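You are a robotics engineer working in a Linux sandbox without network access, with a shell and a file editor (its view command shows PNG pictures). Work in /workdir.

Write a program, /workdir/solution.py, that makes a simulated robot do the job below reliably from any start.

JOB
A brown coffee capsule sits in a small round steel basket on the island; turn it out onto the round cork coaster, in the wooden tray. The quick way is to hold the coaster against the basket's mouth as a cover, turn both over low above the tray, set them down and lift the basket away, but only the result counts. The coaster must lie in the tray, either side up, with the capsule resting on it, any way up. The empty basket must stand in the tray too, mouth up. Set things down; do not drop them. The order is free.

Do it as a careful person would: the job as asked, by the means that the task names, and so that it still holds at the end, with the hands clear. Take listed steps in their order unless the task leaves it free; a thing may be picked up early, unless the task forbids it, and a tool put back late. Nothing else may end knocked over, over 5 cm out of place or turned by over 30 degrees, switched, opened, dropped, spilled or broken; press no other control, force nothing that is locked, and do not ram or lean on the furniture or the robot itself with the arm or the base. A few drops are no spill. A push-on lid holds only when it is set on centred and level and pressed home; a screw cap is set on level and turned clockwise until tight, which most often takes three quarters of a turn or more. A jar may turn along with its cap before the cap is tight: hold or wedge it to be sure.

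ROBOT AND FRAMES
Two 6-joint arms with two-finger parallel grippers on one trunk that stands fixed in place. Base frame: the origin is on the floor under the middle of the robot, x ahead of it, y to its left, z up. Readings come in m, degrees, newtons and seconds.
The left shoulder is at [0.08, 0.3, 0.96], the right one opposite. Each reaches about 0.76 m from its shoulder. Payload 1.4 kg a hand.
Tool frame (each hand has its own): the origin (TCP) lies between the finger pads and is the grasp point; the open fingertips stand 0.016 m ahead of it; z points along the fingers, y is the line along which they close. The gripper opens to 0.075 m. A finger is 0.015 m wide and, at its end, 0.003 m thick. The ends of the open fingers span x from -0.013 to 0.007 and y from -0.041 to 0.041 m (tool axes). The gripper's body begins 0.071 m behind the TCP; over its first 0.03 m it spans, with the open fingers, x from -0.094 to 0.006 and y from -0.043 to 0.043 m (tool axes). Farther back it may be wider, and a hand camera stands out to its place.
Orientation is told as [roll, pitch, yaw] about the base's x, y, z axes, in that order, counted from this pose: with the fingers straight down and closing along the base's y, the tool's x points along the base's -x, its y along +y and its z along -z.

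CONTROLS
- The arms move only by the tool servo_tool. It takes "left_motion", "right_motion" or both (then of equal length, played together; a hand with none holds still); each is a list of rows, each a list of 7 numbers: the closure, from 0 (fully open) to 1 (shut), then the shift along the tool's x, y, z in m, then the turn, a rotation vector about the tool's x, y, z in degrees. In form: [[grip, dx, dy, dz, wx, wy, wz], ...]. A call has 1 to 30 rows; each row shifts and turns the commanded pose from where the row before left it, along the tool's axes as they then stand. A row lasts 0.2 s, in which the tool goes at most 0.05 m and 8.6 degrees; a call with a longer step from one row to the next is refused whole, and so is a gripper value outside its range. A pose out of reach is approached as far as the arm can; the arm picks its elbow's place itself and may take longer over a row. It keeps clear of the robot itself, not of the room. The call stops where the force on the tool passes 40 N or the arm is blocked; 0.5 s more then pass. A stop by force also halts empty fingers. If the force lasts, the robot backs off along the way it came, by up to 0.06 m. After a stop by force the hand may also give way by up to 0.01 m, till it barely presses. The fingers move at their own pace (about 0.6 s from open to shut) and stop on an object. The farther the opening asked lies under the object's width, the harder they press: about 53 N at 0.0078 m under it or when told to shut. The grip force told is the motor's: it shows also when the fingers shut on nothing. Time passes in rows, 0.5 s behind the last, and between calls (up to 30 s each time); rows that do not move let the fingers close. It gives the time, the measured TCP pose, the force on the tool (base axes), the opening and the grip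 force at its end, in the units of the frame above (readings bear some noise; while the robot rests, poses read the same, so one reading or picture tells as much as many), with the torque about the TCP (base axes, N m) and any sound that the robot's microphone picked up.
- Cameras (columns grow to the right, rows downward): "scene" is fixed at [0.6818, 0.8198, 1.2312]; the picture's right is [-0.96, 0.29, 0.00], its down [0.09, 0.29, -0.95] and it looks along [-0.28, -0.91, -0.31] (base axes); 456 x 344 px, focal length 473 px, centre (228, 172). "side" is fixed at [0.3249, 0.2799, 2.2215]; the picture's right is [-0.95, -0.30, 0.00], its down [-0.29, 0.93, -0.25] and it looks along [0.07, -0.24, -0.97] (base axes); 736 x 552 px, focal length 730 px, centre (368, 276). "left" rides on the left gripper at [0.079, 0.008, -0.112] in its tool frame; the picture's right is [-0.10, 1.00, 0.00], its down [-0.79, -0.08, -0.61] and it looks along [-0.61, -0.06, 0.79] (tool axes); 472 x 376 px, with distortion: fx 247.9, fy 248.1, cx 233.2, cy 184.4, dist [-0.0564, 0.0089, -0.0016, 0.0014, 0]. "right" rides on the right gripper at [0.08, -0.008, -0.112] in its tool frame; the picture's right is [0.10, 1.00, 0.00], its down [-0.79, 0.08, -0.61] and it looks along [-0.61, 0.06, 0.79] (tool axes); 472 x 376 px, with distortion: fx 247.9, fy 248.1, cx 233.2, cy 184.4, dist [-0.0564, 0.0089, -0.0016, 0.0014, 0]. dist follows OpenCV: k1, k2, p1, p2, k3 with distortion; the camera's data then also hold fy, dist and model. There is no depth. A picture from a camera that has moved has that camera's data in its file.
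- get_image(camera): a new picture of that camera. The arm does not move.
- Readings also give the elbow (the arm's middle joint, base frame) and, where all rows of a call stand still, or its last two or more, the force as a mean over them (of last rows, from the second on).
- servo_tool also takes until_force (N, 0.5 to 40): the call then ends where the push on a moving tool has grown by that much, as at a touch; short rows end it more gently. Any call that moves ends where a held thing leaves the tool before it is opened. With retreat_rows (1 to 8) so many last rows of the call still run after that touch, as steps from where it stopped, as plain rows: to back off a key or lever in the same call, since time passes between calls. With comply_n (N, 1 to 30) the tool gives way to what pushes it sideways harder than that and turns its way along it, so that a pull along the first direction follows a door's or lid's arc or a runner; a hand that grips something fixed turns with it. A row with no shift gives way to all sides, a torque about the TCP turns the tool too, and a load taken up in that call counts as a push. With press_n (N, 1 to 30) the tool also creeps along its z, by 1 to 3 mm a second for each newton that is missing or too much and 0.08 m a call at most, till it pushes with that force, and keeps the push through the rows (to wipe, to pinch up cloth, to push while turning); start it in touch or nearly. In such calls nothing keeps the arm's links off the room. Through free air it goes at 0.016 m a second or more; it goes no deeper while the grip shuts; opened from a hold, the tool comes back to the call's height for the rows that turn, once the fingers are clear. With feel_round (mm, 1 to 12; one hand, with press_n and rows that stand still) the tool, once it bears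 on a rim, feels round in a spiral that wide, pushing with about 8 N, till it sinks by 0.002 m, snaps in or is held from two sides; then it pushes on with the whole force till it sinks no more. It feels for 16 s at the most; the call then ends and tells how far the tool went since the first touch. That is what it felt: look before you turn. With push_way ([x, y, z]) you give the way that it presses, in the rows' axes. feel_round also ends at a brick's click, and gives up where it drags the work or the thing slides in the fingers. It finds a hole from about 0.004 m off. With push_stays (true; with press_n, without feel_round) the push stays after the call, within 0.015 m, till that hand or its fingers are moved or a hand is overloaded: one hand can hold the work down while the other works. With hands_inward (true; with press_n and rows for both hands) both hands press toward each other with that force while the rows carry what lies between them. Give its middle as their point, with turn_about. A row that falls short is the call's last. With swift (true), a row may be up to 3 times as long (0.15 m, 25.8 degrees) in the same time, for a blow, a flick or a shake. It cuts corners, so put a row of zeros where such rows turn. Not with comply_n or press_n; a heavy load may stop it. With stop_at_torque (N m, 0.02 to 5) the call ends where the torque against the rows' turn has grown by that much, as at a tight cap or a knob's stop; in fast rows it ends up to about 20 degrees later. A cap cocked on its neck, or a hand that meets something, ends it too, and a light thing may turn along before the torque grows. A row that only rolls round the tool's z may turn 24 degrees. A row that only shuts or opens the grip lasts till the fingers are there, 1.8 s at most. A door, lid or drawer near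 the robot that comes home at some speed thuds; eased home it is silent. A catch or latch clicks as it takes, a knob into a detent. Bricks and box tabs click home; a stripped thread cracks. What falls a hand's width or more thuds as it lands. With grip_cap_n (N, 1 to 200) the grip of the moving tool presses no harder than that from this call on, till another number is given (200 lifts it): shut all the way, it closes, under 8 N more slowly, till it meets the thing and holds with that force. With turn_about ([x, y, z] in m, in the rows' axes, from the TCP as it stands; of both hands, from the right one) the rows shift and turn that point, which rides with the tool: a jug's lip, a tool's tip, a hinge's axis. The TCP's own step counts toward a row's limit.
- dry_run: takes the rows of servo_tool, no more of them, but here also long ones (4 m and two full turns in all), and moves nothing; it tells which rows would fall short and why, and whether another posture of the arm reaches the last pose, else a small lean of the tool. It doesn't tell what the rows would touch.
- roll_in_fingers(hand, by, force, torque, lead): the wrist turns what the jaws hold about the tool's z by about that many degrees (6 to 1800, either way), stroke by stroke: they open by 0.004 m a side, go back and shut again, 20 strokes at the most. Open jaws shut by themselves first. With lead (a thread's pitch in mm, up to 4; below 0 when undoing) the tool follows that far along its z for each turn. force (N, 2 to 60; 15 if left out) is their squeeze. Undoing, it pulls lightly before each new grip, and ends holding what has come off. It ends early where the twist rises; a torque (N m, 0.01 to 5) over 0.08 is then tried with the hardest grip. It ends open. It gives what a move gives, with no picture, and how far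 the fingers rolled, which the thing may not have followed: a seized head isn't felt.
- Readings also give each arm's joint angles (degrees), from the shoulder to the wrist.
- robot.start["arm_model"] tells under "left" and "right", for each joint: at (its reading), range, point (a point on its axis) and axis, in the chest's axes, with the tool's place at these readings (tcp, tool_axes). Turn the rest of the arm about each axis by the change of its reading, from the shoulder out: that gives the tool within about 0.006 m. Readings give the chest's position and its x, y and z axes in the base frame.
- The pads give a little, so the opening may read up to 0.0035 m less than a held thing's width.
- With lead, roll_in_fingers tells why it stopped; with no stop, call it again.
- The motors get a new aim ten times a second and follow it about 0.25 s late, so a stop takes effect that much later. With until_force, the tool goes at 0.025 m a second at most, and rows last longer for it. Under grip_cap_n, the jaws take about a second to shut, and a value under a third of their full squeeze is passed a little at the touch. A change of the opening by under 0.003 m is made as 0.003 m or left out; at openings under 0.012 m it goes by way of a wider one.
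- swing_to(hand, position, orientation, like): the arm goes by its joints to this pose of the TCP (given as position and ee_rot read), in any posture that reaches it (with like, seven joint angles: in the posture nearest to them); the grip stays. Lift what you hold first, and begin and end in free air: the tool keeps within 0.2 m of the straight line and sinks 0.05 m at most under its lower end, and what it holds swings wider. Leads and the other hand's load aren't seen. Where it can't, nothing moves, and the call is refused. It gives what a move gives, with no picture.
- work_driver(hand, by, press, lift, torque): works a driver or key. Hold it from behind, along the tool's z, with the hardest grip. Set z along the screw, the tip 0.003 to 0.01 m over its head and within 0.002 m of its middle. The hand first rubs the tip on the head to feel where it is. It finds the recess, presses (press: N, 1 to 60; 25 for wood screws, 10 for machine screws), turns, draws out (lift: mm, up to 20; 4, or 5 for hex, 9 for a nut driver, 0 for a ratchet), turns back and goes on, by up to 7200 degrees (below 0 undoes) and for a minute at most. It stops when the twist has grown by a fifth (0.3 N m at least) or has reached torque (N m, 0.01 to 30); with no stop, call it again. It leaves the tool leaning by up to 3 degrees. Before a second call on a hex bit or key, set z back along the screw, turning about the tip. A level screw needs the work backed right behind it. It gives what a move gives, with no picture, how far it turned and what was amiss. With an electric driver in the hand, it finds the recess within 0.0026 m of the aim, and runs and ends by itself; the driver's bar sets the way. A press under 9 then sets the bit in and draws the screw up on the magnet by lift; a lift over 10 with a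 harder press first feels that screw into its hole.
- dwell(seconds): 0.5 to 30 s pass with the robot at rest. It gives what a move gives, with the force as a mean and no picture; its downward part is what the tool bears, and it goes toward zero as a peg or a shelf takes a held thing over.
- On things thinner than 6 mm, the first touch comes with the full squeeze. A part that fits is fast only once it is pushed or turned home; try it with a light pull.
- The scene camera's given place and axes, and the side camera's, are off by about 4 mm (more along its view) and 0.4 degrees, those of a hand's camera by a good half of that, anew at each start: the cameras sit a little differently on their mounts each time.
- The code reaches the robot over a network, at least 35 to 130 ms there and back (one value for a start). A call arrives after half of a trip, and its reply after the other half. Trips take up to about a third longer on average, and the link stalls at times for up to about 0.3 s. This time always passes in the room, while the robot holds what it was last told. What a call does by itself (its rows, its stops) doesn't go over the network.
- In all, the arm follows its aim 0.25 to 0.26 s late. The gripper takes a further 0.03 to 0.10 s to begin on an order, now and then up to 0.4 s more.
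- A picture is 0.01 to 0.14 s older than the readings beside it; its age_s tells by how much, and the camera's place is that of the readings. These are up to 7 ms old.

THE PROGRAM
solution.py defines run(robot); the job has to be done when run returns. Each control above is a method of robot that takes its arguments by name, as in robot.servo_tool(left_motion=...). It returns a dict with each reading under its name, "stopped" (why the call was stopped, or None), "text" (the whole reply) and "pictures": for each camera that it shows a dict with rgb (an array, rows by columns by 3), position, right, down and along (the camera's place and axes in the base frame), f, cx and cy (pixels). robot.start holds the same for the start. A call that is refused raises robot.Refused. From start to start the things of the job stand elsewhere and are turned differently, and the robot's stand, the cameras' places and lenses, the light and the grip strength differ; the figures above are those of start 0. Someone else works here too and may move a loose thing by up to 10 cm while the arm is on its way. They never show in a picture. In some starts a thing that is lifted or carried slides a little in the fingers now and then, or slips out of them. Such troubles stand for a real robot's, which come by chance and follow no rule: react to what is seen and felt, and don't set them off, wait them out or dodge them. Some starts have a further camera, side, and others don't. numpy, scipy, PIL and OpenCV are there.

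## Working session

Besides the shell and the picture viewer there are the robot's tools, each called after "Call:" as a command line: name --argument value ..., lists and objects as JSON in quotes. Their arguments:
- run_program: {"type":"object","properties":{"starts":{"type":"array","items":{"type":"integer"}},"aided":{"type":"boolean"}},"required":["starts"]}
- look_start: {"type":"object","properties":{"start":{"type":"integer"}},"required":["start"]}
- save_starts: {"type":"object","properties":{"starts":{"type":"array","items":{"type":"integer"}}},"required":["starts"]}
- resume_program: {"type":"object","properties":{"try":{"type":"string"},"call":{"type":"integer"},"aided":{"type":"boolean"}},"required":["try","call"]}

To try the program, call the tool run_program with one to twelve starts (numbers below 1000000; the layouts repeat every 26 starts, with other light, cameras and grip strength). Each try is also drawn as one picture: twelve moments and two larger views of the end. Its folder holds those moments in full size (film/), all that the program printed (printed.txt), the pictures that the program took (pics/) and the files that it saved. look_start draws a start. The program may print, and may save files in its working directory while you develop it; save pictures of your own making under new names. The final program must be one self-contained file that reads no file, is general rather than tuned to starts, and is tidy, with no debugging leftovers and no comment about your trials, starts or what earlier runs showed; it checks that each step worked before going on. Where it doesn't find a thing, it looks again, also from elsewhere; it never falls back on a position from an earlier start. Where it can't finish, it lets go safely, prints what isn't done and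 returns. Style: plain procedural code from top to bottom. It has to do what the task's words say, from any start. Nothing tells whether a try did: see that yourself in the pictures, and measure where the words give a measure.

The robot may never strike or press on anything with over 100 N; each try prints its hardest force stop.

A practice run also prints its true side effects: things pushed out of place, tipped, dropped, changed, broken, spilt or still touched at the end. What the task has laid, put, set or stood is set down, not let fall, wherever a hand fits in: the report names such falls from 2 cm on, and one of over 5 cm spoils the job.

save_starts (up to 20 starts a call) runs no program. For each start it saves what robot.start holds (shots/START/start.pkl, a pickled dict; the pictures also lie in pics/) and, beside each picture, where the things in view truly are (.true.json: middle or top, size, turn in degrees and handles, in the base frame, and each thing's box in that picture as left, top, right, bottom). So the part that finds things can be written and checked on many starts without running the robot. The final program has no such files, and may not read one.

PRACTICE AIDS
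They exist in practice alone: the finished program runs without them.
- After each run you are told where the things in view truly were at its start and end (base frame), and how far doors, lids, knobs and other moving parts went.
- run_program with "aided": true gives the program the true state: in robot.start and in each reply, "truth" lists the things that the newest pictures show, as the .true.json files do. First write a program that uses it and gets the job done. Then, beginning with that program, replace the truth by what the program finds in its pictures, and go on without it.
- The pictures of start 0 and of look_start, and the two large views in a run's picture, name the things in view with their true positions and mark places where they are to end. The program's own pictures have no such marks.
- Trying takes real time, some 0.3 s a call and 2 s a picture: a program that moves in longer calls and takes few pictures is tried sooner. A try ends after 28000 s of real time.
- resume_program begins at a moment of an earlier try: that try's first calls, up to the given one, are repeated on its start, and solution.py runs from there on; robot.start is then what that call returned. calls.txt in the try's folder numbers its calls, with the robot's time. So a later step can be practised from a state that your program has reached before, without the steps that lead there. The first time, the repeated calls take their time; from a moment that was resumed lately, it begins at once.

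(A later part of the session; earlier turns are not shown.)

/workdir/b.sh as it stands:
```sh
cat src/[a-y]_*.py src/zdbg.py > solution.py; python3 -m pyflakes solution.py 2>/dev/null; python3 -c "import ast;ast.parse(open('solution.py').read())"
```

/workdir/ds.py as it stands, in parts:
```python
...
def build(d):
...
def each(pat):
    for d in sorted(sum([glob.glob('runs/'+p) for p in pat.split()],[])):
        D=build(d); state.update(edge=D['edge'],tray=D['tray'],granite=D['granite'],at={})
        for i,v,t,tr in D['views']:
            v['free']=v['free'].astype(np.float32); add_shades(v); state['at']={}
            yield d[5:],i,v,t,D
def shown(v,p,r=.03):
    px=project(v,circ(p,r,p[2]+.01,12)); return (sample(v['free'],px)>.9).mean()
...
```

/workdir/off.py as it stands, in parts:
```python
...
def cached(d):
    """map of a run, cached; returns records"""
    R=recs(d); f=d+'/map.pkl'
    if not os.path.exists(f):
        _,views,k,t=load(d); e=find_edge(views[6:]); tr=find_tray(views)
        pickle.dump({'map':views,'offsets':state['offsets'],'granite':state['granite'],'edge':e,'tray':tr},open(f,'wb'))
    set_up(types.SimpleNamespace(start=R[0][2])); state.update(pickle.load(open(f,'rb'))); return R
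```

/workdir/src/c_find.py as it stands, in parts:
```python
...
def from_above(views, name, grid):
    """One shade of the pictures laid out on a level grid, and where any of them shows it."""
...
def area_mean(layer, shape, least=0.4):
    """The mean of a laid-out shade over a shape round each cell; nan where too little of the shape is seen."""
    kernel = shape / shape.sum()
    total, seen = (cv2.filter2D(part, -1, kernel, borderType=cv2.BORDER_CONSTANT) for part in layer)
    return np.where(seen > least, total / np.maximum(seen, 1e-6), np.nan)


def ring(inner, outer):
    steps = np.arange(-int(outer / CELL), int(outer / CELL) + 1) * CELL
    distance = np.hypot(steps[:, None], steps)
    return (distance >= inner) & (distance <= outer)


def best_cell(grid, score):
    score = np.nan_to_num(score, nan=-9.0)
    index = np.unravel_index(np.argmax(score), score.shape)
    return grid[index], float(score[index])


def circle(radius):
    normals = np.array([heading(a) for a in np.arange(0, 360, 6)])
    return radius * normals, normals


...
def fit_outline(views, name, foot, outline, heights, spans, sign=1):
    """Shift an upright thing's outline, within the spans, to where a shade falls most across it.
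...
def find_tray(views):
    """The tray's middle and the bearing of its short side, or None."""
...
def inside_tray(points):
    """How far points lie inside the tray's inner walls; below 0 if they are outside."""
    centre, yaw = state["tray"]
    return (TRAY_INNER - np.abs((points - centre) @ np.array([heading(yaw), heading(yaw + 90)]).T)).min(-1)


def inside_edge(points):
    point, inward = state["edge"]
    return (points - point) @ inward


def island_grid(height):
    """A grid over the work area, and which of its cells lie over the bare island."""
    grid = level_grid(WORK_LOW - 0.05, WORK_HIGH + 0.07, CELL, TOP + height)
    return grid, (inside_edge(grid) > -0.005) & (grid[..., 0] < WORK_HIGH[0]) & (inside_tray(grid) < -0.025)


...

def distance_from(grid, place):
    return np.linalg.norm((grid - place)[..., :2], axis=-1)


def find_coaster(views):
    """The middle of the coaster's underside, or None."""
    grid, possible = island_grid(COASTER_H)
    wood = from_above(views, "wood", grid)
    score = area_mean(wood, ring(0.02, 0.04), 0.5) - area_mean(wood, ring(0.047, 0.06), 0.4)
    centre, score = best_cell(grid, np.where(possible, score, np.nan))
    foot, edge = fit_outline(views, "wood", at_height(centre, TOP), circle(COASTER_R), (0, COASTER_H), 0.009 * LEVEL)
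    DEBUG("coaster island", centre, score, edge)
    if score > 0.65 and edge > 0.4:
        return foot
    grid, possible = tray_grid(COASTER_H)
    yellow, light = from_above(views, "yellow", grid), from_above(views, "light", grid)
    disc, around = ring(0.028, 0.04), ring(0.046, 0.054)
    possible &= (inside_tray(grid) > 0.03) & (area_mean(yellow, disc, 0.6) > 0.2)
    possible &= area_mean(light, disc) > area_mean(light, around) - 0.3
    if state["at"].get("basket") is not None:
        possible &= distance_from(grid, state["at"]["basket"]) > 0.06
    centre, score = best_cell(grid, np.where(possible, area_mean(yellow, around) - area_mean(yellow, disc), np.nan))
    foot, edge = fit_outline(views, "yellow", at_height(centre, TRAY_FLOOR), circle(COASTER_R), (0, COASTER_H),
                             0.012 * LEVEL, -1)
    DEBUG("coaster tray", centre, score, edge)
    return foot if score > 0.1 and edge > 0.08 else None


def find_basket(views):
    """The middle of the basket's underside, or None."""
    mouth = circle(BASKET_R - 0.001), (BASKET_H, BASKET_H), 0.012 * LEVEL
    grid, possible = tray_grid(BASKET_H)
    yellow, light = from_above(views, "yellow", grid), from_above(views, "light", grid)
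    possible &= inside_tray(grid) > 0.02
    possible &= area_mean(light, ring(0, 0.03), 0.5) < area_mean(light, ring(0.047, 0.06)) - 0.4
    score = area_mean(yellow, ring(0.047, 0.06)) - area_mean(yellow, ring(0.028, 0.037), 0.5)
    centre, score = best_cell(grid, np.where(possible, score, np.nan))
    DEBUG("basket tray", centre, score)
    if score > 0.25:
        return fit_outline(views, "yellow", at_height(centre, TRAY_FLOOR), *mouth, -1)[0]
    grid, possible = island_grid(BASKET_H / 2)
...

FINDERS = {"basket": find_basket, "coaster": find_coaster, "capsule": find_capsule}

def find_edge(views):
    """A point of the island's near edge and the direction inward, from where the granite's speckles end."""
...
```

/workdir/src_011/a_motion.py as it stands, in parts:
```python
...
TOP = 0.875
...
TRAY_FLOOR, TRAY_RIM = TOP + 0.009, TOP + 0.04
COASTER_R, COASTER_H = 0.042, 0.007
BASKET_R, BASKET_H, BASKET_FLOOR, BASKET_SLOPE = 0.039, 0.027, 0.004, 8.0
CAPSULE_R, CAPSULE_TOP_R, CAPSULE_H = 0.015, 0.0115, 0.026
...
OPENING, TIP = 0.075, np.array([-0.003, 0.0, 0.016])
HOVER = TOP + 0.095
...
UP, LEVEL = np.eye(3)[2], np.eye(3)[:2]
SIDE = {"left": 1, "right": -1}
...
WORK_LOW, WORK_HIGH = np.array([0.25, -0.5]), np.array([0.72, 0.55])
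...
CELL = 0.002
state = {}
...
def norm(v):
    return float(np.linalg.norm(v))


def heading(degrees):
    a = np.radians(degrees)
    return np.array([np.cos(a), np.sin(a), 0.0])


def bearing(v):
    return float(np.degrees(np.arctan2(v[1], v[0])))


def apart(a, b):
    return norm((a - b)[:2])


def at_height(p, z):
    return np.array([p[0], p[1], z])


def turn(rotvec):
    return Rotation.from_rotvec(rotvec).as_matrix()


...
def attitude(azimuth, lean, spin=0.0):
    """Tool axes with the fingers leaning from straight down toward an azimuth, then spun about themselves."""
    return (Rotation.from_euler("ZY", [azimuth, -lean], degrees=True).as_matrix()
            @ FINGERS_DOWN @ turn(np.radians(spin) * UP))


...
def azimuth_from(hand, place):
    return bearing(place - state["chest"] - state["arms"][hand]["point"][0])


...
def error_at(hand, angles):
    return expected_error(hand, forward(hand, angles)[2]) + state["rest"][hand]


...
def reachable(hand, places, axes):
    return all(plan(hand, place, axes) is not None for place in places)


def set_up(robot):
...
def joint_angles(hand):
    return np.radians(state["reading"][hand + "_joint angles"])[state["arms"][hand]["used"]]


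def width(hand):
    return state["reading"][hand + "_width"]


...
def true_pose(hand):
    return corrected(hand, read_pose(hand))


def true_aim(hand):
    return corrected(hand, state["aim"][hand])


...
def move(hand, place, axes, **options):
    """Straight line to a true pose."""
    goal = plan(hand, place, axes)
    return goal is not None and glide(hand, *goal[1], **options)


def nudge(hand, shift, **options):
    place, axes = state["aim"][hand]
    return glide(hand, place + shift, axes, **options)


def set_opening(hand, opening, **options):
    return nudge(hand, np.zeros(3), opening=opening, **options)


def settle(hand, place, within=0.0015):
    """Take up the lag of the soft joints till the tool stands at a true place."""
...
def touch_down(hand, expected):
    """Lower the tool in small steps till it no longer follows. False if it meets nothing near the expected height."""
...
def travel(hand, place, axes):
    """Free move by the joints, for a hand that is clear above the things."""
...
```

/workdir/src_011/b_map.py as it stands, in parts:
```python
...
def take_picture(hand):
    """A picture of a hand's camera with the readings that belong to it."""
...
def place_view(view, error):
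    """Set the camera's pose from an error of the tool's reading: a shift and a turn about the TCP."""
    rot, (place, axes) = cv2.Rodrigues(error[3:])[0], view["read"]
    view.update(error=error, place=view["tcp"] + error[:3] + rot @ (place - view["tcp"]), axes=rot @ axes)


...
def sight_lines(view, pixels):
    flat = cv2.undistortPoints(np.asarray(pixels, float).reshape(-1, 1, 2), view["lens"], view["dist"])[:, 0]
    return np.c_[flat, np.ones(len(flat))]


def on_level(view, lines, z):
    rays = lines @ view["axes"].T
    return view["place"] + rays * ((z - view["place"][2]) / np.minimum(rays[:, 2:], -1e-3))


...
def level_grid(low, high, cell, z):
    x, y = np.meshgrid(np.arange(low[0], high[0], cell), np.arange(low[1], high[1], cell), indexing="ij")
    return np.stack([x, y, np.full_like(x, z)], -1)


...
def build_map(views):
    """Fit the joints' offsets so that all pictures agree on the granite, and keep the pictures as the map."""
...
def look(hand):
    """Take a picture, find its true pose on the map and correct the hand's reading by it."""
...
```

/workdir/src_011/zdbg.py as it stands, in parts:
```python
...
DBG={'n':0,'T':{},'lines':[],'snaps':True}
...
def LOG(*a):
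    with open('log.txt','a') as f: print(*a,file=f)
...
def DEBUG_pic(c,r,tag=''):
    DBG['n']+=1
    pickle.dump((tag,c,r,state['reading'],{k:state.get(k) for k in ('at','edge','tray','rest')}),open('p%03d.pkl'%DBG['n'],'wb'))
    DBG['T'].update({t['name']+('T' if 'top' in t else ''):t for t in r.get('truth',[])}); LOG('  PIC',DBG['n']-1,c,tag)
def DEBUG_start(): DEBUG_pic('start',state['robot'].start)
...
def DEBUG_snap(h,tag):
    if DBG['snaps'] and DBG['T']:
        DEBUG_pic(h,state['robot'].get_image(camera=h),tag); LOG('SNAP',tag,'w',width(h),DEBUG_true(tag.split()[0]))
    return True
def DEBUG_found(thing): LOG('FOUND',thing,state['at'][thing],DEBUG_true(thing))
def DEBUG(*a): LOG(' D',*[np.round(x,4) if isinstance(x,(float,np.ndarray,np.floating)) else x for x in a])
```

View /workdir/v/t1.png

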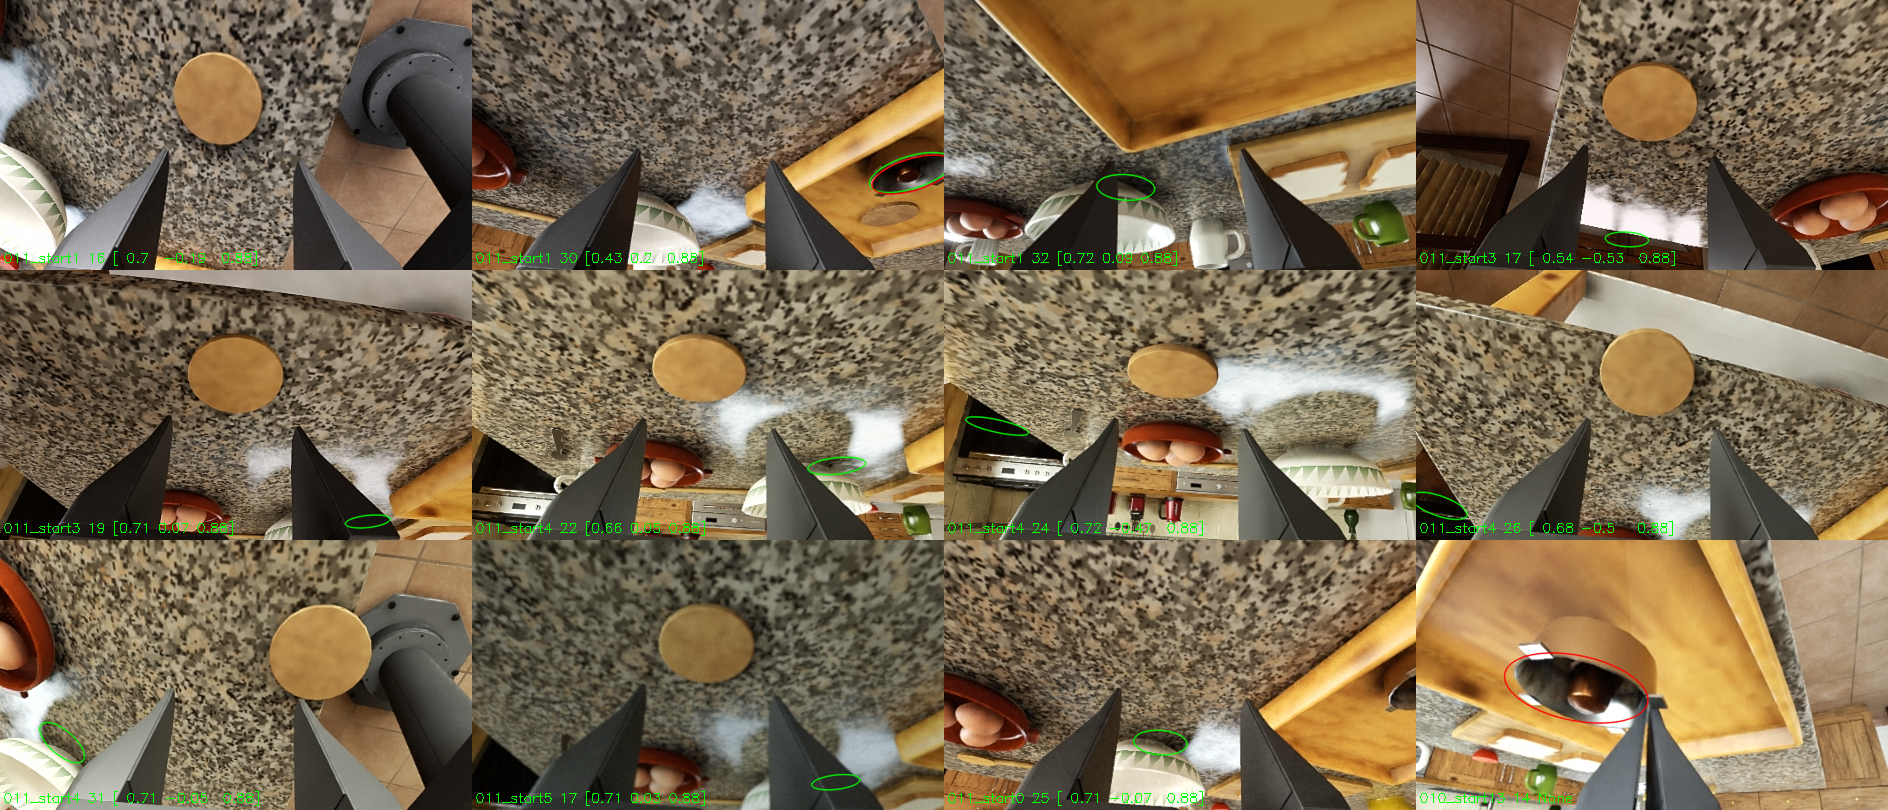

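View /workdir/v/t.png

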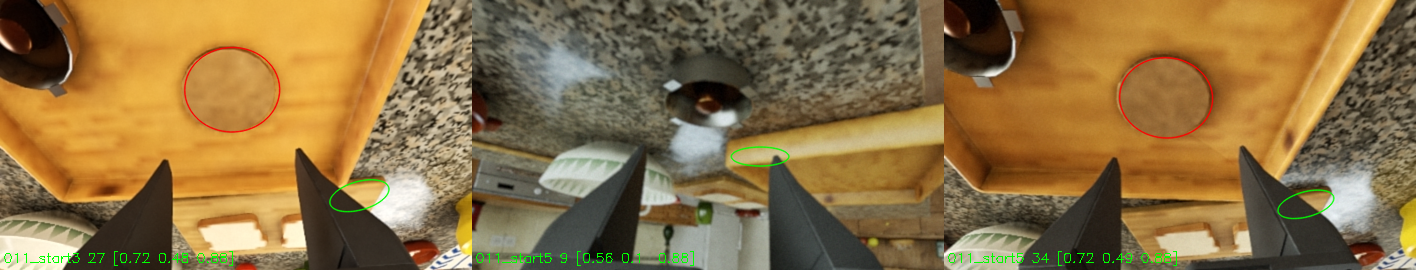

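```bash
cd /workdir; python3 - <<'E'
s=open('src/c_find.py').read()
a=s.index('def island_grid'); b=s.index('FINDERS =')
s=s[:a]+'''def distance_from(grid, place):
    return np.linalg.norm((grid - place)[..., :2], axis=-1)


def search_grid(z, near):
    """A level grid over the work area or round a place, and which of its cells are to be searched."""
    if near is None:
        grid = level_grid(WORK_LOW - 0.05, WORK_HIGH + 0.07, CELL, z)
        return grid, (inside_edge(grid) > -0.005) & (grid[..., 0] < WORK_HIGH[0])
    grid = level_grid(near - 0.19, near + 0.19, CELL, z)
    return grid, (inside_edge(grid) > -0.005) & (distance_from(grid, near) < 0.115)


def find_coaster(views, near=None):
    """The middle of the coaster's underside, or None."""
    grid, possible = search_grid(TOP + COASTER_H, near)
    wood = from_above(views, "wood", grid)
    score = area_mean(wood, ring(0.02, 0.04), 0.5) - area_mean(wood, ring(0.047, 0.06), 0.5)
    centre, score = best_cell(grid, np.where(possible & (inside_tray(grid) < -0.04), score, np.nan))
    foot, edge = fit_outline(views, "wood", at_height(centre, TOP), circle(COASTER_R), (0, COASTER_H), 0.009 * LEVEL)
    DEBUG("coaster island", centre, score, edge)
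    if score > 0.65 and edge > 0.4:
        return foot
    grid, possible = search_grid(TRAY_FLOOR + COASTER_H, near)
    yellow, light = from_above(views, "yellow", grid), from_above(views, "light", grid)
    disc, around = ring(0.028, 0.04), ring(0.046, 0.054)
    possible &= (inside_tray(grid) > 0.03) & (area_mean(yellow, disc, 0.5) > 0.2)
    possible &= area_mean(light, disc) > area_mean(light, around) - 0.3
    if state["at"].get("basket") is not None:
        possible &= distance_from(grid, state["at"]["basket"]) > 0.06
    centre, score = best_cell(grid, np.where(possible, area_mean(yellow, around) - area_mean(yellow, disc), np.nan))
    foot, edge = fit_outline(views, "yellow", at_height(centre, TRAY_FLOOR), circle(COASTER_R), (0, COASTER_H),
                             0.012 * LEVEL, -1)
    DEBUG("coaster tray", centre, score, edge)
    return foot if score > 0.12 and edge > 0.1 else None


def find_basket(views, near=None):
    """The middle of the basket's underside, or None."""
    mouth = circle(BASKET_R - 0.001), (BASKET_H, BASKET_H), 0.012 * LEVEL
    grid, possible = search_grid(TRAY_FLOOR + BASKET_H, near)
    yellow, light = from_above(views, "yellow", grid), from_above(views, "light", grid)
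    possible &= inside_tray(grid) > 0.02
    possible &= area_mean(light, ring(0, 0.03), 0.5) < area_mean(light, ring(0.047, 0.06)) - 0.4
    score = area_mean(yellow, ring(0.047, 0.06)) - area_mean(yellow, ring(0.028, 0.037), 0.5)
    centre, score = best_cell(grid, np.where(possible, score, np.nan))
    DEBUG("basket tray", centre, score)
    if score > 0.25:
        return fit_outline(views, "yellow", at_height(centre, TRAY_FLOOR), *mouth, -1)[0]
    grid, possible = search_grid(TOP + BASKET_H / 2, near)
    possible &= (inside_tray(grid) < -0.03) & (inside_edge(grid) > 0.01)
    light, rust = from_above(views, "light", grid), from_above(views, "rust", grid)
    granite = np.median(np.r_[light[0][possible & (light[1] > 0)], 0.0])
    score = (np.minimum(area_mean(light, ring(0.055, 0.075)), granite) - area_mean(light, ring(0, 0.034), 0.5)
             - 4 * np.abs(area_mean(rust, ring(0.055, 0.07))))
    centre, score = best_cell(grid, np.where(possible, score, np.nan))
    DEBUG("basket island", centre, score)
    if score < 0.55:
        return None
    away = heading(bearing(centre - views[0]["place"]))
    fits = [fit_outline(views, "light", at_height(centre + shift * away, TOP), *mouth, 0) for shift in (-0.01, 0, 0.01)]
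    DEBUG("basket fits", *[x for f in fits for x in f])
    return max(fits, key=lambda fit: fit[1])[0]


def level_under(place):
    """The height of what a small thing at this place rests on."""
    coaster = state["at"].get("coaster")
    if coaster is not None and apart(place, coaster) < COASTER_R:
        return coaster[2] + COASTER_H
    return TRAY_FLOOR if inside_tray(place) > 0 else TOP


def find_capsule(views, near=None):
    """The middle of the capsule's underside, or None."""
    basket = find_basket(views, near)
    if basket is not None:
        grid = search_grid(basket[2] + BASKET_FLOOR + CAPSULE_H, basket)[0]
        red = from_above(views, "red", grid)
        top, around = area_mean(red, ring(0, 0.009), 0.8), area_mean(red, ring(0.018, 0.026))
        centre, score = best_cell(grid, np.where((distance_from(grid, basket) < 0.026) & (top > 0.4), top - around, np.nan))
        DEBUG("capsule basket", centre, score)
        if score > 0.25:
            return fit_outline(views, "glow", centre - CAPSULE_H * UP, circle(CAPSULE_TOP_R), (CAPSULE_H, CAPSULE_H),
                               0.01 * LEVEL)[0]
    grid, possible = search_grid(TRAY_FLOOR + 0.019, near)
    rust = from_above(views, "rust", grid)
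    score = area_mean(rust, ring(0, 0.012), 0.8) - 4 * np.maximum(area_mean(rust, ring(0.035, 0.06)), 0)
    centre, score = best_cell(grid, np.where(possible, score, np.nan))
    DEBUG("capsule", centre, score)
    if score < 0.3:
        return None
    return fit_outline(views, "rust", at_height(centre, level_under(centre)), circle(CAPSULE_R), (0.004, CAPSULE_H),
                       0.015 * LEVEL)[0]


'''+s[b:]
open('src/c_find.py','w').write(s)
E
cat > t14.py <<'E'
# python3 t14.py 'runs' 'things' : finders on single looks, searching round the middle of the picture
__name__='x'; exec(open('ds.py').read())
L=[]
def DEBUG(*a): L.append(a)
things=sys.argv[2].split()
n={}
for d,i,v,t,D in each(sys.argv[1]):
    mid=on_level(v,sight_lines(v,[[236,110]]),TOP)[0]
    for th in things:
        state['at']={k:t[k][0]-[0,0,{'basket':.013,'coaster':.003,'capsule':.013}[k]] for k in t if k!=th}
        if 'basket' not in state['at'] and th!='basket' and 'lastb' in n: state['at']['basket']=n['lastb']
        if 'basket' in t: n['lastb']=t['basket'][0]
        vis=th in t and shown(v,t[th][0],.015 if th=='capsule' else .035)>.55 and apart(t[th][0],mid)<.1 and t[th][0][2]>.8
        L.clear(); f=FINDERS[th]([v],mid)
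        e=apart(f,t[th][0])*1e3 if f is not None and th in t else None
        bad=(f is None and vis) or (f is not None and (e is None or e>(9 if vis else 20)))
        k=(th,'vis' if vis else 'hid','bad' if bad else 'ok'); n[k]=n.get(k,0)+1
        if vis and e is not None: n.setdefault(th,[]).append(e)
        for a in L:
            if a[0].startswith(th) and a[0]!='basket fits' and (th not in t or apart(a[1],t[th][0])>.05 or vis): n.setdefault(('S',a[0],bool(th in t and apart(a[1],t[th][0])<.05)),[]).append(a[2])
        if bad: print(d,i,th,'vis' if vis else 'hid','err',e and round(e,1),[(a[0],)+tuple(round(x,2) for x in a[1:] if np.ndim(x)==0) for a in L])
for k in sorted(k for k in n if isinstance(k,tuple)): print(k,n[k] if k[0]!='S' else np.sort(n[k])[:4].round(2) if k[2] else np.sort(n[k])[-4:].round(2))
for th in things: print(th,np.percentile(n[th],[50,90,100]).round(1))
E
time python3 t14.py '011_*' 'basket capsule coaster'
cat > t16.py <<'E'
# finders on the surveys
__name__='x'; exec(open('ds.py').read())
L=[]
def DEBUG(*a): L.append(a)
for d in sorted(sum([glob.glob('runs/'+p) for p in sys.argv[1].split()],[])):
    D=build(d); cached(d); V=state['map']; out=[]
    for th in FINDERS:
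        L.clear(); f=FINDERS[th](V); out.append('%s %s %s'%(th,None if f is None else round(apart(f,D['start'][th][0])*1e3,1),[round(a[2],2) for a in L if a[0].startswith(th) and a[2]>-9]))
    print(d[5:],*out)
E
python3 t16.py '009_* 011_*'
```

```text
011_start0 24 basket hid err None [('basket tray', 0.48)]
011_start0 24 capsule hid err None [('basket tray', 0.48), ('capsule basket', 0.35)]
011_start0 26 basket hid err None [('basket tray', 0.53)]
011_start0 26 capsule hid err None [('basket tray', 0.53), ('capsule basket', 0.38)]
011_start0 27 basket hid err None [('basket tray', 0.48)]
011_start0 27 capsule hid err None [('basket tray', 0.48), ('capsule basket', 0.34)]
011_start0 28 basket hid err None [('basket tray', 0.48)]
011_start0 28 capsule hid err None [('basket tray', 0.48), ('capsule basket', 0.35)]
011_start0 33 basket hid err None [('basket tray', 0.44)]
011_start0 33 capsule hid err None [('basket tray', 0.44), ('capsule basket', 0.16), ('capsule', 0.63)]
011_start1 36 basket hid err 307.0 [('basket tray', -9.0), ('basket island', 0.59), ('basket fits', 0.23, 0.32, 0.32)]
011_start1 39 basket hid err 307.4 [('basket tray', -9.0), ('basket island', 0.59), ('basket fits', 0.23, 0.29, 0.29)]
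011_start1 54 basket hid err 156.5 [('basket tray', 0.28)]
011_start1 54 capsule vis err 15.9 [('basket tray', 0.28), ('capsule basket', 0.53)]
011_start5 9 capsule vis err 13.8 [('basket tray', -9.0), ('basket island', 0.98), ('basket fits', 0.46, 0.46, 0.46), ('capsule basket', 0.46)]
('S', 'basket island', False) [0.5  0.54 0.59 0.59]
('S', 'basket island', True) [0.91 0.92 0.93 0.95]
('S', 'basket tray', False) [0.48 0.48 0.48 0.53]
('S', 'basket tray', True) [0.45 0.48 0.53 0.53]
('S', 'capsule', False) [0.22 0.23 0.23 0.63]
('S', 'capsule', True) [0.63]
('S', 'capsule basket', False) [0.34 0.35 0.35 0.38]
('S', 'capsule basket', True) [0.31 0.34 0.34 0.34]
('S', 'coaster island', False) [0.41 0.41 0.51 0.52]
('S', 'coaster island', True) [0.87 0.92 0.92 0.93]
('S', 'coaster tray', False) [0.11 0.12 0.13 0.13]
('S', 'coaster tray', True) [0.22 0.22 0.26 0.26]
('basket', 'hid', 'bad') 8
('basket', 'hid', 'ok') 58
('basket', 'vis', 'ok') 31
('capsule', 'hid', 'bad') 5
('capsule', 'hid', 'ok') 59
('capsule', 'vis', 'bad') 2
('capsule', 'vis', 'ok') 31
('coaster', 'hid', 'ok') 52
('coaster', 'vis', 'ok') 45
basket [1.2 4.2 5. ]
capsule [ 4.8  7.7 15.9]
coaster [2.2 4.2 5.2]
009_start0 basket 0.9 [-0.28, 1.12, 0.52] coaster 0.6 [0.96] capsule 5.4 [0.32]
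009_start1 basket 0.3 [-0.27, 1.24, 0.53] coaster 0.5 [0.99] capsule None [0.27]
009_start12 basket 1.2 [-0.23, 1.06, 0.5] coaster 0.9 [0.93] capsule 2.8 [0.31]
009_start13 basket 0.2 [1.18, 0.47] coaster 0.2 [0.92] capsule 2.6 [0.27]
009_start15 basket 0.9 [-0.27, 0.94, 0.51] coaster 0.6 [0.93] capsule None [0.21, 0.25]
009_start16 basket 1.0 [1.19, 0.51] coaster 0.6 [0.89] capsule 4.1 [0.25]
009_start19 basket 1.0 [1.11, 0.51] coaster 0.6 [0.96] capsule 2.8 [0.35]
009_start2 basket 0.7 [1.07, 0.49] coaster 0.5 [0.95] capsule 3.3 [0.26]
009_start25 basket 0.2 [1.17, 0.51] coaster 0.1 [0.97] capsule 3.1 [0.35]
009_start4 basket 0.9 [-0.23, 0.97, 0.49] coaster 0.6 [0.93] capsule None [0.24, 0.26]
009_start6 basket 0.3 [1.21, 0.52] coaster 0.2 [0.98] capsule 2.5 [0.33]
009_start8 basket 1.5 [1.07, 0.51] coaster 0.9 [0.96] capsule 6.7 [0.31]
011_start0 basket 1.0 [-0.28, 1.12, 0.52] coaster 0.5 [0.95] capsule 5.9 [0.33]
011_start1 basket 0.6 [1.25, 0.53] coaster 0.4 [0.99] capsule None [0.27]
011_start2 basket 0.2 [1.08, 0.49] coaster 0.2 [0.95] capsule 3.7 [0.26]
011_start3 basket 0.6 [1.41, 0.54] coaster 0.4 [0.97] capsule 3.6 [0.35]
011_start4 basket 1.5 [-0.25, 0.96, 0.49] coaster 0.8 [0.93] capsule None [0.24, 0.26]
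011_start5 basket 0.9 [-0.25, 1.09, 0.49] coaster 0.6 [0.98] capsule 2.5 [0.34]
real	0m13.356s
user	0m13.295s
sys	0m0.131s
```

```bash
cd /workdir; python3 - <<'E'
s=open('src/c_find.py').read()
s=s.replace("possible &= area_mean(light, ring(0, 0.03), 0.5) < area_mean(light, ring(0.047, 0.06)) - 0.4","possible &= area_mean(light, ring(0.016, 0.033), 0.5) < area_mean(light, ring(0.047, 0.06)) - 0.4")
s=s.replace("    if score < 0.55:\n        return None\n    away","    if score < 0.68:\n        return None\n    away")
open('src/c_find.py','w').write(s)
E
python3 t14.py '011_*' 'basket' | tail -8
cat > src/d_steps.py <<'E'


# ---------------------------------------------------------------- looking round

def rise(hand, height=HOVER):
    gap = height - true_pose(hand)[0][2]
    return gap < 0.01 or nudge(hand, (height - true_aim(hand)[0][2]) * UP)


def park(hand):
    place = np.array([0.24, SIDE[hand] * 0.52, 1.04])
    if apart(true_pose(hand)[0], place) > 0.04:
        rise(hand)
        travel(hand, place, attitude(SIDE[hand] * 45, 20))


def go(hand, place, axes):
    """Bring an empty hand to a pose above the things, with the other hand out of its way."""
    park("left" if hand == "right" else "right")
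    if not rise(hand):
        return False
    if state["grip"][hand] > 0:
        set_opening(hand, OPENING)
    return travel(hand, place, axes)


def over(target, axes):
    """A place above the things from which the hand's camera shows a target in front of the fingertips."""
    return target - axes[:, 2] * max(0.08, (HOVER - target[2]) / -axes[2, 2]) - 0.015 * axes[:, 0]


def look_from(hand, place, axes):
    return [look(hand)] if go(hand, place, axes) else []


def look_at(target):
    """A picture of a place, by the hand that gets the steepest view of it."""
    target = at_height(target, TRAY_FLOOR + 0.015)
    for lean in range(5, 46, 5):
        for hand in sorted(SIDE, key=lambda h: abs(azimuth_from(h, target))):
            axes = attitude(azimuth_from(hand, target), lean)
            if reachable(hand, [over(target, axes)], axes):
                return look_from(hand, over(target, axes), axes)
    return []


def survey_poses(hand):
    side = SIDE[hand]
    return [(np.array([x, side * y, 1.05]), attitude(-side * azimuth, lean, side * spin)) for x, y, azimuth, lean, spin
            in ((0.36, 0.33, 0, 14, 0), (0.38, 0.08, 20, 18, 0), (0.45, 0.16, 20, 26, 70), (0.45, 0.38, -5, 20, 90))]


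def survey():
    """Map the island from both hands and find its edge, the tray and the things."""
    views = []
    for hand in SIDE:
        rise(hand, 1.0)
    for hand in SIDE:
        views += [take_picture(hand) for pose in survey_poses(hand) if travel(hand, *pose)]
        park(hand)
    build_map(views)
    state["edge"] = find_edge([view for view in views if view["hand"] == "right" and view["place"][0] > 0.35])
    state["tray"] = find_tray(views)
    if state["edge"] is None or state["tray"] is None:
        return False
    state["at"].update(basket=find_basket(views), coaster=find_coaster(views), capsule=None)
    return True


def locate(thing):
    """Look for a thing where it was last seen, and else all over the tray and the island."""
    finder, last, found = FINDERS[thing], state["at"][thing], None
    if last is not None:
        found = finder(look_at(last), last)
        if found is not None and apart(found, last) > 0.05:
            found = finder(look_at(found), found)
    for hand in sorted(SIDE, key=lambda h: last is not None and SIDE[h] * last[1] < 0):
        if found is None:
            found = finder([view for pose in survey_poses(hand) for view in look_from(hand, *pose)])
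            if found is not None:
                found = finder(look_at(found), found)
    state["at"][thing] = found
    DEBUG_found(thing)
    return found


def still_there(hand, thing, within):
    """Look at a thing as the hand is about to take it, and note its place. False if it is not where it was."""
    last = state["at"][thing]
    found = FINDERS[thing]([look(hand)], last)
    DEBUG("still", thing, None if found is None else found - last)
    if found is not None:
        state["at"][thing] = found
    DEBUG_found(thing)
    return found is not None and apart(found, last) < within


def tray_spots(wanted, margin, clearance, others):
    """Places on the tray's floor that keep off its walls and off other things, the nearest to a wanted one first."""
    spots = level_grid(state["tray"][0] - 0.2, state["tray"][0] + 0.2, 0.005, TRAY_FLOOR).reshape(-1, 3)
    free = inside_tray(spots) > margin
    for other in others:
        if state["at"][other] is not None:
            free &= distance_from(spots, state["at"][other]) > clearance
    return sorted(spots[free], key=lambda spot: apart(spot, wanted))


# ---------------------------------------------------------------- taking and leaving

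def come_over(hand, thing, axes, offset, opening):
    """Bring the tool just above its place at a thing, looking twice on the way. That place, or None."""
    if not (go(hand, over(state["at"][thing] + 0.015 * UP, axes), axes) and still_there(hand, thing, 0.025)):
        return None
    above = state["at"][thing] + offset + 0.033 * UP
    if not (move(hand, above, axes, opening=opening) and settle(hand, above) and still_there(hand, thing, 0.012)):
        return None
    return state["at"][thing] + offset


def grasp(hand, thing, axes, offset, opening, force):
    """Lower the open fingers round a thing and shut them. False if they do not hold it."""
    place = come_over(hand, thing, axes, offset, opening)
    if place is None or not (settle(hand, place + 0.033 * UP) and move(hand, place, axes, step=0.008)
                             and settle(hand, place)):
        return False
    DEBUG_snap(hand, thing + " around")
    set_opening(hand, 0.0, grip_cap_n=force)
    DEBUG_snap(hand, thing + " gripped")
    return holding(hand)


def holding(hand):
    return state["grip"][hand] == 1 and width(hand) > 0.0009


def carry(hand, thing, axes, goal, goal_axes, height):
    """Lift the tool to a height, take it across and bring it down to just above a goal."""
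    return (move(hand, at_height(true_pose(hand)[0], height + 0.006), axes, step=0.008) and DEBUG_snap(hand, thing + " lifted")
            and move(hand, at_height(goal, height), goal_axes, step=0.015) and DEBUG_snap(hand, thing + " carried")
            and move(hand, goal + 0.008 * UP, goal_axes, step=0.008))


def let_go(hand, thing, opening):
    """Set down what the fingers hold, open them and draw them up."""
    if state["grip"][hand] == 1:
        state["at"][thing] = true_pose(hand)[0]
    if holding(hand):
        touch_down(hand, TOP + 0.015)
    DEBUG_snap(hand, thing + " down")
    set_opening(hand, max(opening, width(hand)))
    rise(hand)


# ---------------------------------------------------------------- the basket

def wall_grip(azimuth, lean):
    """The tool's axes, and its offset from the basket, with the fingers astride the wall left of the azimuth."""
    axes = turn(np.radians(-BASKET_SLOPE) * heading(azimuth)) @ attitude(azimuth, lean)
    tip = (BASKET_R - 0.0035) * heading(azimuth + 90) + 0.006 * np.sin(np.radians(lean)) * heading(azimuth)
    return axes, tip + 0.011 * UP - axes @ TIP


def plan_basket(foot, spot):
    """The hand and its grips for taking the basket between two lugs and for setting it on a spot."""
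    for lean in range(10, 46, 5):
        for hand in ("right", "left"):
            grips = wall_grip(-SIDE[hand] * 45, lean), wall_grip(azimuth_from(hand, spot), lean)
            if all(reachable(hand, [place + offset + z * UP for z in (-0.01, 0.07)], axes)
                   for place, (axes, offset) in zip((foot, spot), grips)):
                return hand, grips
    return None


def carry_basket():
    spot = tray_spots(np.array([0.0, -0.4, 0.0]), 0.068, 0.12, ["coaster"])[0]
    way = plan_basket(state["at"]["basket"], spot)
    if way is None:
        return
    hand, ((axes, offset), (goal_axes, goal_offset)) = way
    if grasp(hand, "basket", axes, offset, 0.024, 200):
        carry(hand, "basket", axes, spot + goal_offset, goal_axes, TRAY_RIM + 0.016 + offset[2])
    let_go(hand, "basket", 0.024)


# ---------------------------------------------------------------- the coaster

def pull_coaster(goal):
    """Draw the coaster over the island to a place, with two fingertips behind its rim."""
    hand, foot = "right", state["at"]["coaster"]
    way = heading(bearing(goal - foot))
    leans = [lean for lean in (20, 30, 10, 40, 0, 45, -10) if reachable(
        hand, [at_height(p, z) for p in (foot - 0.055 * way, goal - 0.02 * way) for z in (TOP + 0.01, HOVER)],
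        attitude(bearing(-way), lean))]
    if not leans:
        return False
    axes = attitude(bearing(-way), leans[0])
    first = come_over(hand, "coaster", axes, -0.055 * way - axes @ TIP, 0.049)
    if first is not None and move(hand, first + 0.005 * UP, axes, step=0.008) and touch_down(hand, first[2]):
        DEBUG_snap(hand, "coaster behind")
        distance = (goal - state["at"]["coaster"]) @ way
        last = first + (distance + 0.0125) * way
        if move(hand, at_height(last, true_aim(hand)[0][2]), axes, step=0.008):
            for _ in range(4):
                short = (last - true_pose(hand)[0]) @ way
                if short < 0.0015 or not nudge(hand, 0.8 * min(short, 0.012) * way, step=0.003):
                    break
        state["at"]["coaster"] = state["at"]["coaster"] + distance * way
        nudge(hand, at_height(true_pose(hand)[0] - true_aim(hand)[0], 0.004) - 0.008 * way, step=0.01)
    return rise(hand)


def coaster_to_edge():
    """Draw the coaster partly over the island's edge, where the left hand can take it by its faces."""
    for _ in range(6):
        foot = state["at"]["coaster"]
        if foot is None or inside_tray(foot) > 0:
            return False
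        goal = np.array([foot[0], np.clip(foot[1], -0.215, -0.135), TOP])
        aside = apart(goal, foot) > 0.03
        if not aside and inside_edge(foot) < 0.018:
            return True
        goal = goal if aside else foot
        if not pull_coaster(goal + ((0.06 if aside else 0.013) - inside_edge(goal)) * state["edge"][1]):
            return False
        locate("coaster")
    return False


def sideways(azimuth, dip):
    """Tool axes with the fingers one above the other, dipping by an angle."""
    return attitude(azimuth, 90 - dip, -90)


def lower_tip(axes, opening):
    return axes @ (TIP - [0, np.sign(axes[2, 1]) * opening / 2, 0])


def sight_coaster(hand):
    """The coaster's place as the hand sees it from close by, its distance taken from its size."""
    view, foot = take_picture(hand), state["at"]["coaster"]
    place_view(view, error_at(hand, joint_angles(hand)))
    ray = (foot - view["place"]) / norm(foot - view["place"])
    level = heading(bearing(ray) + 90)
    seen, score = fit_outline([view], "wood", foot, circle(COASTER_R), (0, COASTER_H),
                              0.018 * np.array([level, np.cross(ray, level), 1.5 * ray]))
    DEBUG("sight", seen - foot, score)
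    return seen if score > 0.4 and norm(seen - foot) < 0.028 else None


def pinch_coaster(hand, azimuth):
    """Take the coaster's overhang by its faces. How far its middle then lies beyond the fingertips, or None."""
    foot, inward, dip, opening, under = state["at"]["coaster"], state["edge"][1], 20, 0.045, 0.014
    ahead, axes = heading(azimuth), sideways(azimuth, dip)
    short = (inside_edge(foot) + 0.004 + 0.0075 * abs(np.cross(ahead, inward)[2])) / (ahead @ inward)
    place = foot - short * ahead - under * UP - lower_tip(axes, opening)
    start = place - 0.04 * ahead
    if not (go(hand, at_height(foot + [0.0, 0.12, 0.0], 1.02), attitude(azimuth, 45, -45))
            and travel(hand, at_height(start, HOVER), axes) and move(hand, start + under * UP, axes, opening=opening)):
        return None
    seen = sight_coaster(hand)
    if seen is None:
        return None
    state["rest"][hand][:3] += foot - seen
    if move(hand, start, axes, step=0.008) and move(hand, place, axes, step=0.006):
        settle(hand, place)
    missing = place - true_pose(hand)[0]
    DEBUG("missing", missing)
    if norm(missing) > 0.01:
        nudge(hand, -0.05 * ahead, step=0.01)
        return None
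    if missing @ ahead > 0.003:
        nudge(hand, (true_pose(hand)[0] - true_aim(hand)[0]) @ ahead * ahead, step=0.005)
        short += missing @ ahead
    DEBUG_snap(hand, "coaster around")
    scoop = under + (COASTER_R + short) * np.sin(np.radians(dip)) - (opening - COASTER_H) / 2 * np.cos(np.radians(dip))
    nudge(hand, (scoop + 0.011) * UP, step=0.005)
    nudge(hand, 0.003 * UP, step=0.0005, opening=0.0, grip_cap_n=200)
    set_opening(hand, 0.0)
    DEBUG_snap(hand, "coaster gripped")
    return short if holding(hand) else None


def lay_coaster(hand, azimuth, short):
    """Carry the pinched coaster into the tray, lay its far rim on the floor and draw the fingers from under it."""
    def hold(far_rim, toward, tilt):
        return far_rim - sideways(toward, tilt) @ (TIP + (COASTER_R + short) * UP), sideways(toward, tilt)

    spot = tray_spots(state["tray"][0] + [0.02, 0.05, 0.0], 0.075, 0.13, ["basket"])[0]
    toward, crossing = azimuth_from(hand, spot), TRAY_RIM + 0.02
    inboard = state["at"]["coaster"] + 0.11 * state["edge"][1] + [0.0, 0.02, 0.0]
    far_rim = spot + COASTER_R * heading(toward)
    if (move(hand, *hold(at_height(inboard, TOP + 0.022), azimuth, 26), step=0.015) and DEBUG_snap(hand, "coaster inboard")
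            and move(hand, *hold(at_height(inboard, crossing + 0.005), azimuth, 26), step=0.015)
            and move(hand, *hold(at_height(far_rim, crossing), toward, 28), step=0.025) and DEBUG_snap(hand, "coaster carried")
            and move(hand, *hold(far_rim + 0.002 * UP, toward, 36), step=0.008) and DEBUG_snap(hand, "coaster laid")):
        state["at"]["coaster"] = spot
        ahead, axes = heading(toward), sideways(toward, 45)
        set_opening(hand, 0.02)
        move(hand, spot - (short + 0.003) * ahead + 0.004 * UP - lower_tip(axes, 0.04), axes, opening=0.04, step=0.005)
        nudge(hand, -0.035 * ahead, step=0.005)


def carry_coaster():
    if not coaster_to_edge():
        return
    hand, foot = "left", state["at"]["coaster"]
    azimuths = [a for a in (-30, -35, -40, -45) if reachable(
        hand, [at_height(foot - back * heading(a), z) for back, z in ((0.02, TOP), (0.08, TOP), (0.08, HOVER))],
        sideways(a, 20))]
    short = pinch_coaster(hand, azimuths[0]) if azimuths else None
    if short is not None:
        lay_coaster(hand, azimuths[0], short)
    let_go(hand, "coaster", 0.04)


# ---------------------------------------------------------------- the capsule

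def carry_capsule():
    hand, foot, goal = "left", state["at"]["capsule"], state["at"]["coaster"] + COASTER_H * UP
    for lean in range(10, 46, 5):
        axes, goal_axes = attitude(azimuth_from(hand, foot), lean), attitude(azimuth_from(hand, goal), lean)
        if all(reachable(hand, [p + z * UP for z in (0.015, 0.08)], a) for p, a in ((foot, axes), (goal, goal_axes))):
            break
    pads = TIP - 0.007 * UP
    if grasp(hand, "capsule", axes, 0.016 * UP - axes @ pads, 0.04, 6):
        offset = 0.016 * UP - goal_axes @ pads
        carry(hand, "capsule", axes, goal + offset, goal_axes, TRAY_FLOOR + BASKET_H + 0.012 + offset[2])
    let_go(hand, "capsule", 0.044)


# ---------------------------------------------------------------- the job

def is_done(thing):
    foot, coaster = state["at"].get(thing), state["at"].get("coaster")
    if thing == "capsule":
        return foot is not None and coaster is not None and apart(foot, coaster) < 0.025
    return foot is not None and inside_tray(foot) > 0.03


def achieve(thing, step):
    for _ in range(6):
        if state["at"][thing] is None and locate(thing) is None or is_done(thing):
            break
        DEBUG("carry", thing)
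        step()
        locate(thing)
    return is_done(thing)


def run(robot):
    set_up(robot)
    DEBUG_start()
    if survey():
        if achieve("basket", carry_basket) and achieve("coaster", carry_coaster):
            state["at"]["capsule"] = state["at"]["basket"]
            achieve("capsule", carry_capsule)
    for hand in SIDE:
        park(hand)
    print({thing: is_done(thing) for thing in FINDERS}, state["reading"]["time_s"])
E
python3 - <<'E'
s=open('/workdir/src/zdbg.py').read()
s=s.replace("""    DBG['T'].update(""","""    for t in r.get('truth',[]):
        o=DBG['T'].get(t['name'])
        if o and 'centre' in t and t['name']=='wooden tray' and norm(np.array(o['centre'])-t['centre'])>.004: LOG('TRAY MOVED',o['centre'],t['centre']); print('TRAY MOVED',o['centre'],t['centre'])
    DBG['T'].update(""")
s=s.replace("def DEBUG(*a): LOG(","def DEBUG(*a):\n    if a[0]=='carry': print(a[1],end=' ')\n    LOG(")
open('/workdir/src/zdbg.py','w').write(s)
E
sh b.sh; cat > lg.sh <<'E'
grep -v -e '^     [lr] t=' -e '^  PIC' -e ' -9.0' -e 'basket fits' runs/$1/log.txt
E
```

```text
('S', 'basket island', False) [0.5  0.54 0.59 0.59]
('S', 'basket island', True) [0.91 0.92 0.93 0.95]
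('S', 'basket tray', False) [0.48 0.48 0.48 0.53]
('S', 'basket tray', True) [0.45 0.48 0.53 0.53]
('basket', 'hid', 'bad') 5
('basket', 'hid', 'ok') 61
('basket', 'vis', 'ok') 31
basket [1.2 4.2 5. ]
```

Call:
run_program --starts '[0,2,4,5,7,9]' --aided true

```text
start 0: the program ran to its end; ended at 203 s after 160 calls; force stops 0; side effects: none; picture: runs/012_start0/film.png
truly, at the start (base frame, m): cork coaster middle [0.541, -0.309, 0.878], turned 172.0 degrees; wooden tray top [0.52, 0.199, 0.884], turned -89.0 degrees; coffee capsule middle [0.56, -0.12, 0.892], turned -90.0 degrees; moka basket middle [0.56, -0.12, 0.888], turned -90.0 degrees; wooden tray middle [0.52, 0.199, 0.895], turned -89.0 degrees
truly, at the end (base frame, m): cork coaster middle [0.547, 0.246, 0.887], turned -167.0 degrees; wooden tray top [0.52, 0.199, 0.884], turned -89.0 degrees; coffee capsule middle [0.554, 0.247, 0.904], turned -73.0 degrees; moka basket middle [0.472, 0.112, 0.897], turned -92.0 degrees; wooden tray middle [0.52, 0.199, 0.895], turned -89.0 degrees
basket coaster capsule {'basket': np.True_, 'coaster': np.True_, 'capsule': True} 203.4

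start 2: the program ran to its end; ended at 164 s after 136 calls; force stops 0; side effects: none; picture: runs/012_start2/film.png
truly, at the start (base frame, m): cork coaster middle [0.504, -0.192, 0.878], turned -4.0 degrees; wooden tray top [0.51, 0.3, 0.884], turned -90.0 degrees; coffee capsule middle [0.51, -0.02, 0.892], turned -90.0 degrees; moka basket middle [0.51, -0.02, 0.888], turned -90.0 degrees; wooden tray middle [0.51, 0.3, 0.895], turned -90.0 degrees; egg middle [0.733, -0.217, 0.9], turned 167.0 degrees; egg middle [0.745, -0.273, 0.9], turned 157.0 degrees; earthenware dish middle [0.75, -0.24, 0.891], turned 85.0 degrees
truly, at the end (base frame, m): cork coaster middle [0.531, 0.346, 0.887], turned 29.0 degrees; wooden tray top [0.51, 0.3, 0.884], turned -90.0 degrees; coffee capsule middle [0.537, 0.343, 0.904], turned -40.0 degrees; moka basket middle [0.456, 0.207, 0.897], turned -62.0 degrees; wooden tray middle [0.51, 0.3, 0.895], turned -90.0 degrees
basket coaster capsule {'basket': np.True_, 'coaster': np.True_, 'capsule': True} 163.9

start 4: the program ran to its end; ended at 202 s after 168 calls; force stops 0; side effects: none; picture: runs/012_start4/film.png
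truly, at the start (base frame, m): cork coaster middle [0.518, -0.184, 0.878], turned -140.0 degrees; wooden tray top [0.48, 0.287, 0.884], turned -84.0 degrees; coffee capsule middle [0.51, -0.02, 0.892], turned -90.0 degrees; moka basket middle [0.51, -0.02, 0.888], turned -90.0 degrees; wooden tray middle [0.48, 0.287, 0.895], turned -84.0 degrees; egg middle [0.733, -0.217, 0.9], turned 167.0 degrees; egg middle [0.745, -0.273, 0.9], turned 157.0 degrees
truly, at the end (base frame, m): cork coaster middle [0.493, 0.337, 0.887], turned -94.0 degrees; wooden tray top [0.48, 0.287, 0.884], turned -84.0 degrees; coffee capsule middle [0.499, 0.337, 0.904], turned -55.0 degrees; moka basket middle [0.434, 0.196, 0.897], turned -77.0 degrees; wooden tray middle [0.48, 0.287, 0.895], turned -84.0 degrees
basket coaster capsule {'basket': np.True_, 'coaster': np.True_, 'capsule': True} 201.8

start 5: the program ran to its end; ended at 205 s after 168 calls; force stops 0; side effects: none; picture: runs/012_start5/film.png
truly, at the start (base frame, m): cork coaster middle [0.468, -0.233, 0.878], turned 53.0 degrees; wooden tray top [0.479, 0.241, 0.884], turned 80.0 degrees; coffee capsule middle [0.51, -0.07, 0.892], turned -90.0 degrees; moka basket middle [0.51, -0.07, 0.888], turned -90.0 degrees; wooden tray middle [0.479, 0.241, 0.895], turned 80.0 degrees; egg middle [0.733, -0.267, 0.9], turned 167.0 degrees; egg middle [0.745, -0.323, 0.9], turned 157.0 degrees; earthenware dish middle [0.75, -0.29, 0.891], turned 85.0 degrees
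truly, at the end (base frame, m): cork coaster middle [0.495, 0.285, 0.887], turned 76.0 degrees; wooden tray top [0.479, 0.241, 0.884], turned 80.0 degrees; coffee capsule middle [0.501, 0.281, 0.904], turned -72.0 degrees; moka basket middle [0.407, 0.157, 0.897], turned -93.0 degrees; wooden tray middle [0.479, 0.241, 0.895], turned 80.0 degrees
basket coaster capsule {'basket': np.True_, 'coaster': np.True_, 'capsule': True} 205.0

start 7: the program ran to its end; ended at 167 s after 131 calls; force stops 0; side effects: none; picture: runs/012_start7/film.png
truly, at the start (base frame, m): cork coaster middle [0.477, -0.194, 0.878], turned -58.0 degrees; wooden tray top [0.529, 0.242, 0.884], turned -93.0 degrees; coffee capsule middle [0.56, -0.02, 0.892], turned -90.0 degrees; moka basket middle [0.56, -0.02, 0.888], turned -90.0 degrees; wooden tray middle [0.529, 0.242, 0.895], turned -93.0 degrees
truly, at the end (base frame, m): cork coaster middle [0.55, 0.288, 0.887], turned -28.0 degrees; wooden tray top [0.529, 0.242, 0.884], turned -94.0 degrees; coffee capsule middle [0.559, 0.286, 0.904], turned -85.0 degrees; moka basket middle [0.475, 0.155, 0.897], turned -97.0 degrees; wooden tray middle [0.529, 0.242, 0.895], turned -94.0 degrees
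basket coaster capsule {'basket': np.True_, 'coaster': np.True_, 'capsule': True} 167.4

start 9: the program ran to its end; ended at 192 s after 151 calls; force stops 0; side effects: none; picture: runs/012_start9/film.png
truly, at the start (base frame, m): cork coaster middle [0.476, -0.304, 0.878], turned 59.0 degrees; wooden tray top [0.51, 0.2, 0.884], turned -90.0 degrees; coffee capsule middle [0.51, -0.12, 0.892], turned -90.0 degrees; moka basket middle [0.51, -0.12, 0.888], turned -90.0 degrees; wooden tray middle [0.51, 0.2, 0.895], turned -90.0 degrees; egg middle [0.733, -0.317, 0.9], turned 167.0 degrees; egg middle [0.745, -0.373, 0.9], turned 157.0 degrees; earthenware dish middle [0.75, -0.34, 0.891], turned 85.0 degrees
truly, at the end (base frame, m): cork coaster middle [0.532, 0.249, 0.887], turned 85.0 degrees; wooden tray top [0.51, 0.2, 0.884], turned -90.0 degrees; coffee capsule middle [0.536, 0.246, 0.904], turned -92.0 degrees; moka basket middle [0.456, 0.103, 0.897], turned -107.0 degrees
basket coaster capsule {'basket': np.True_, 'coaster': np.True_, 'capsule': True} 192.0
```

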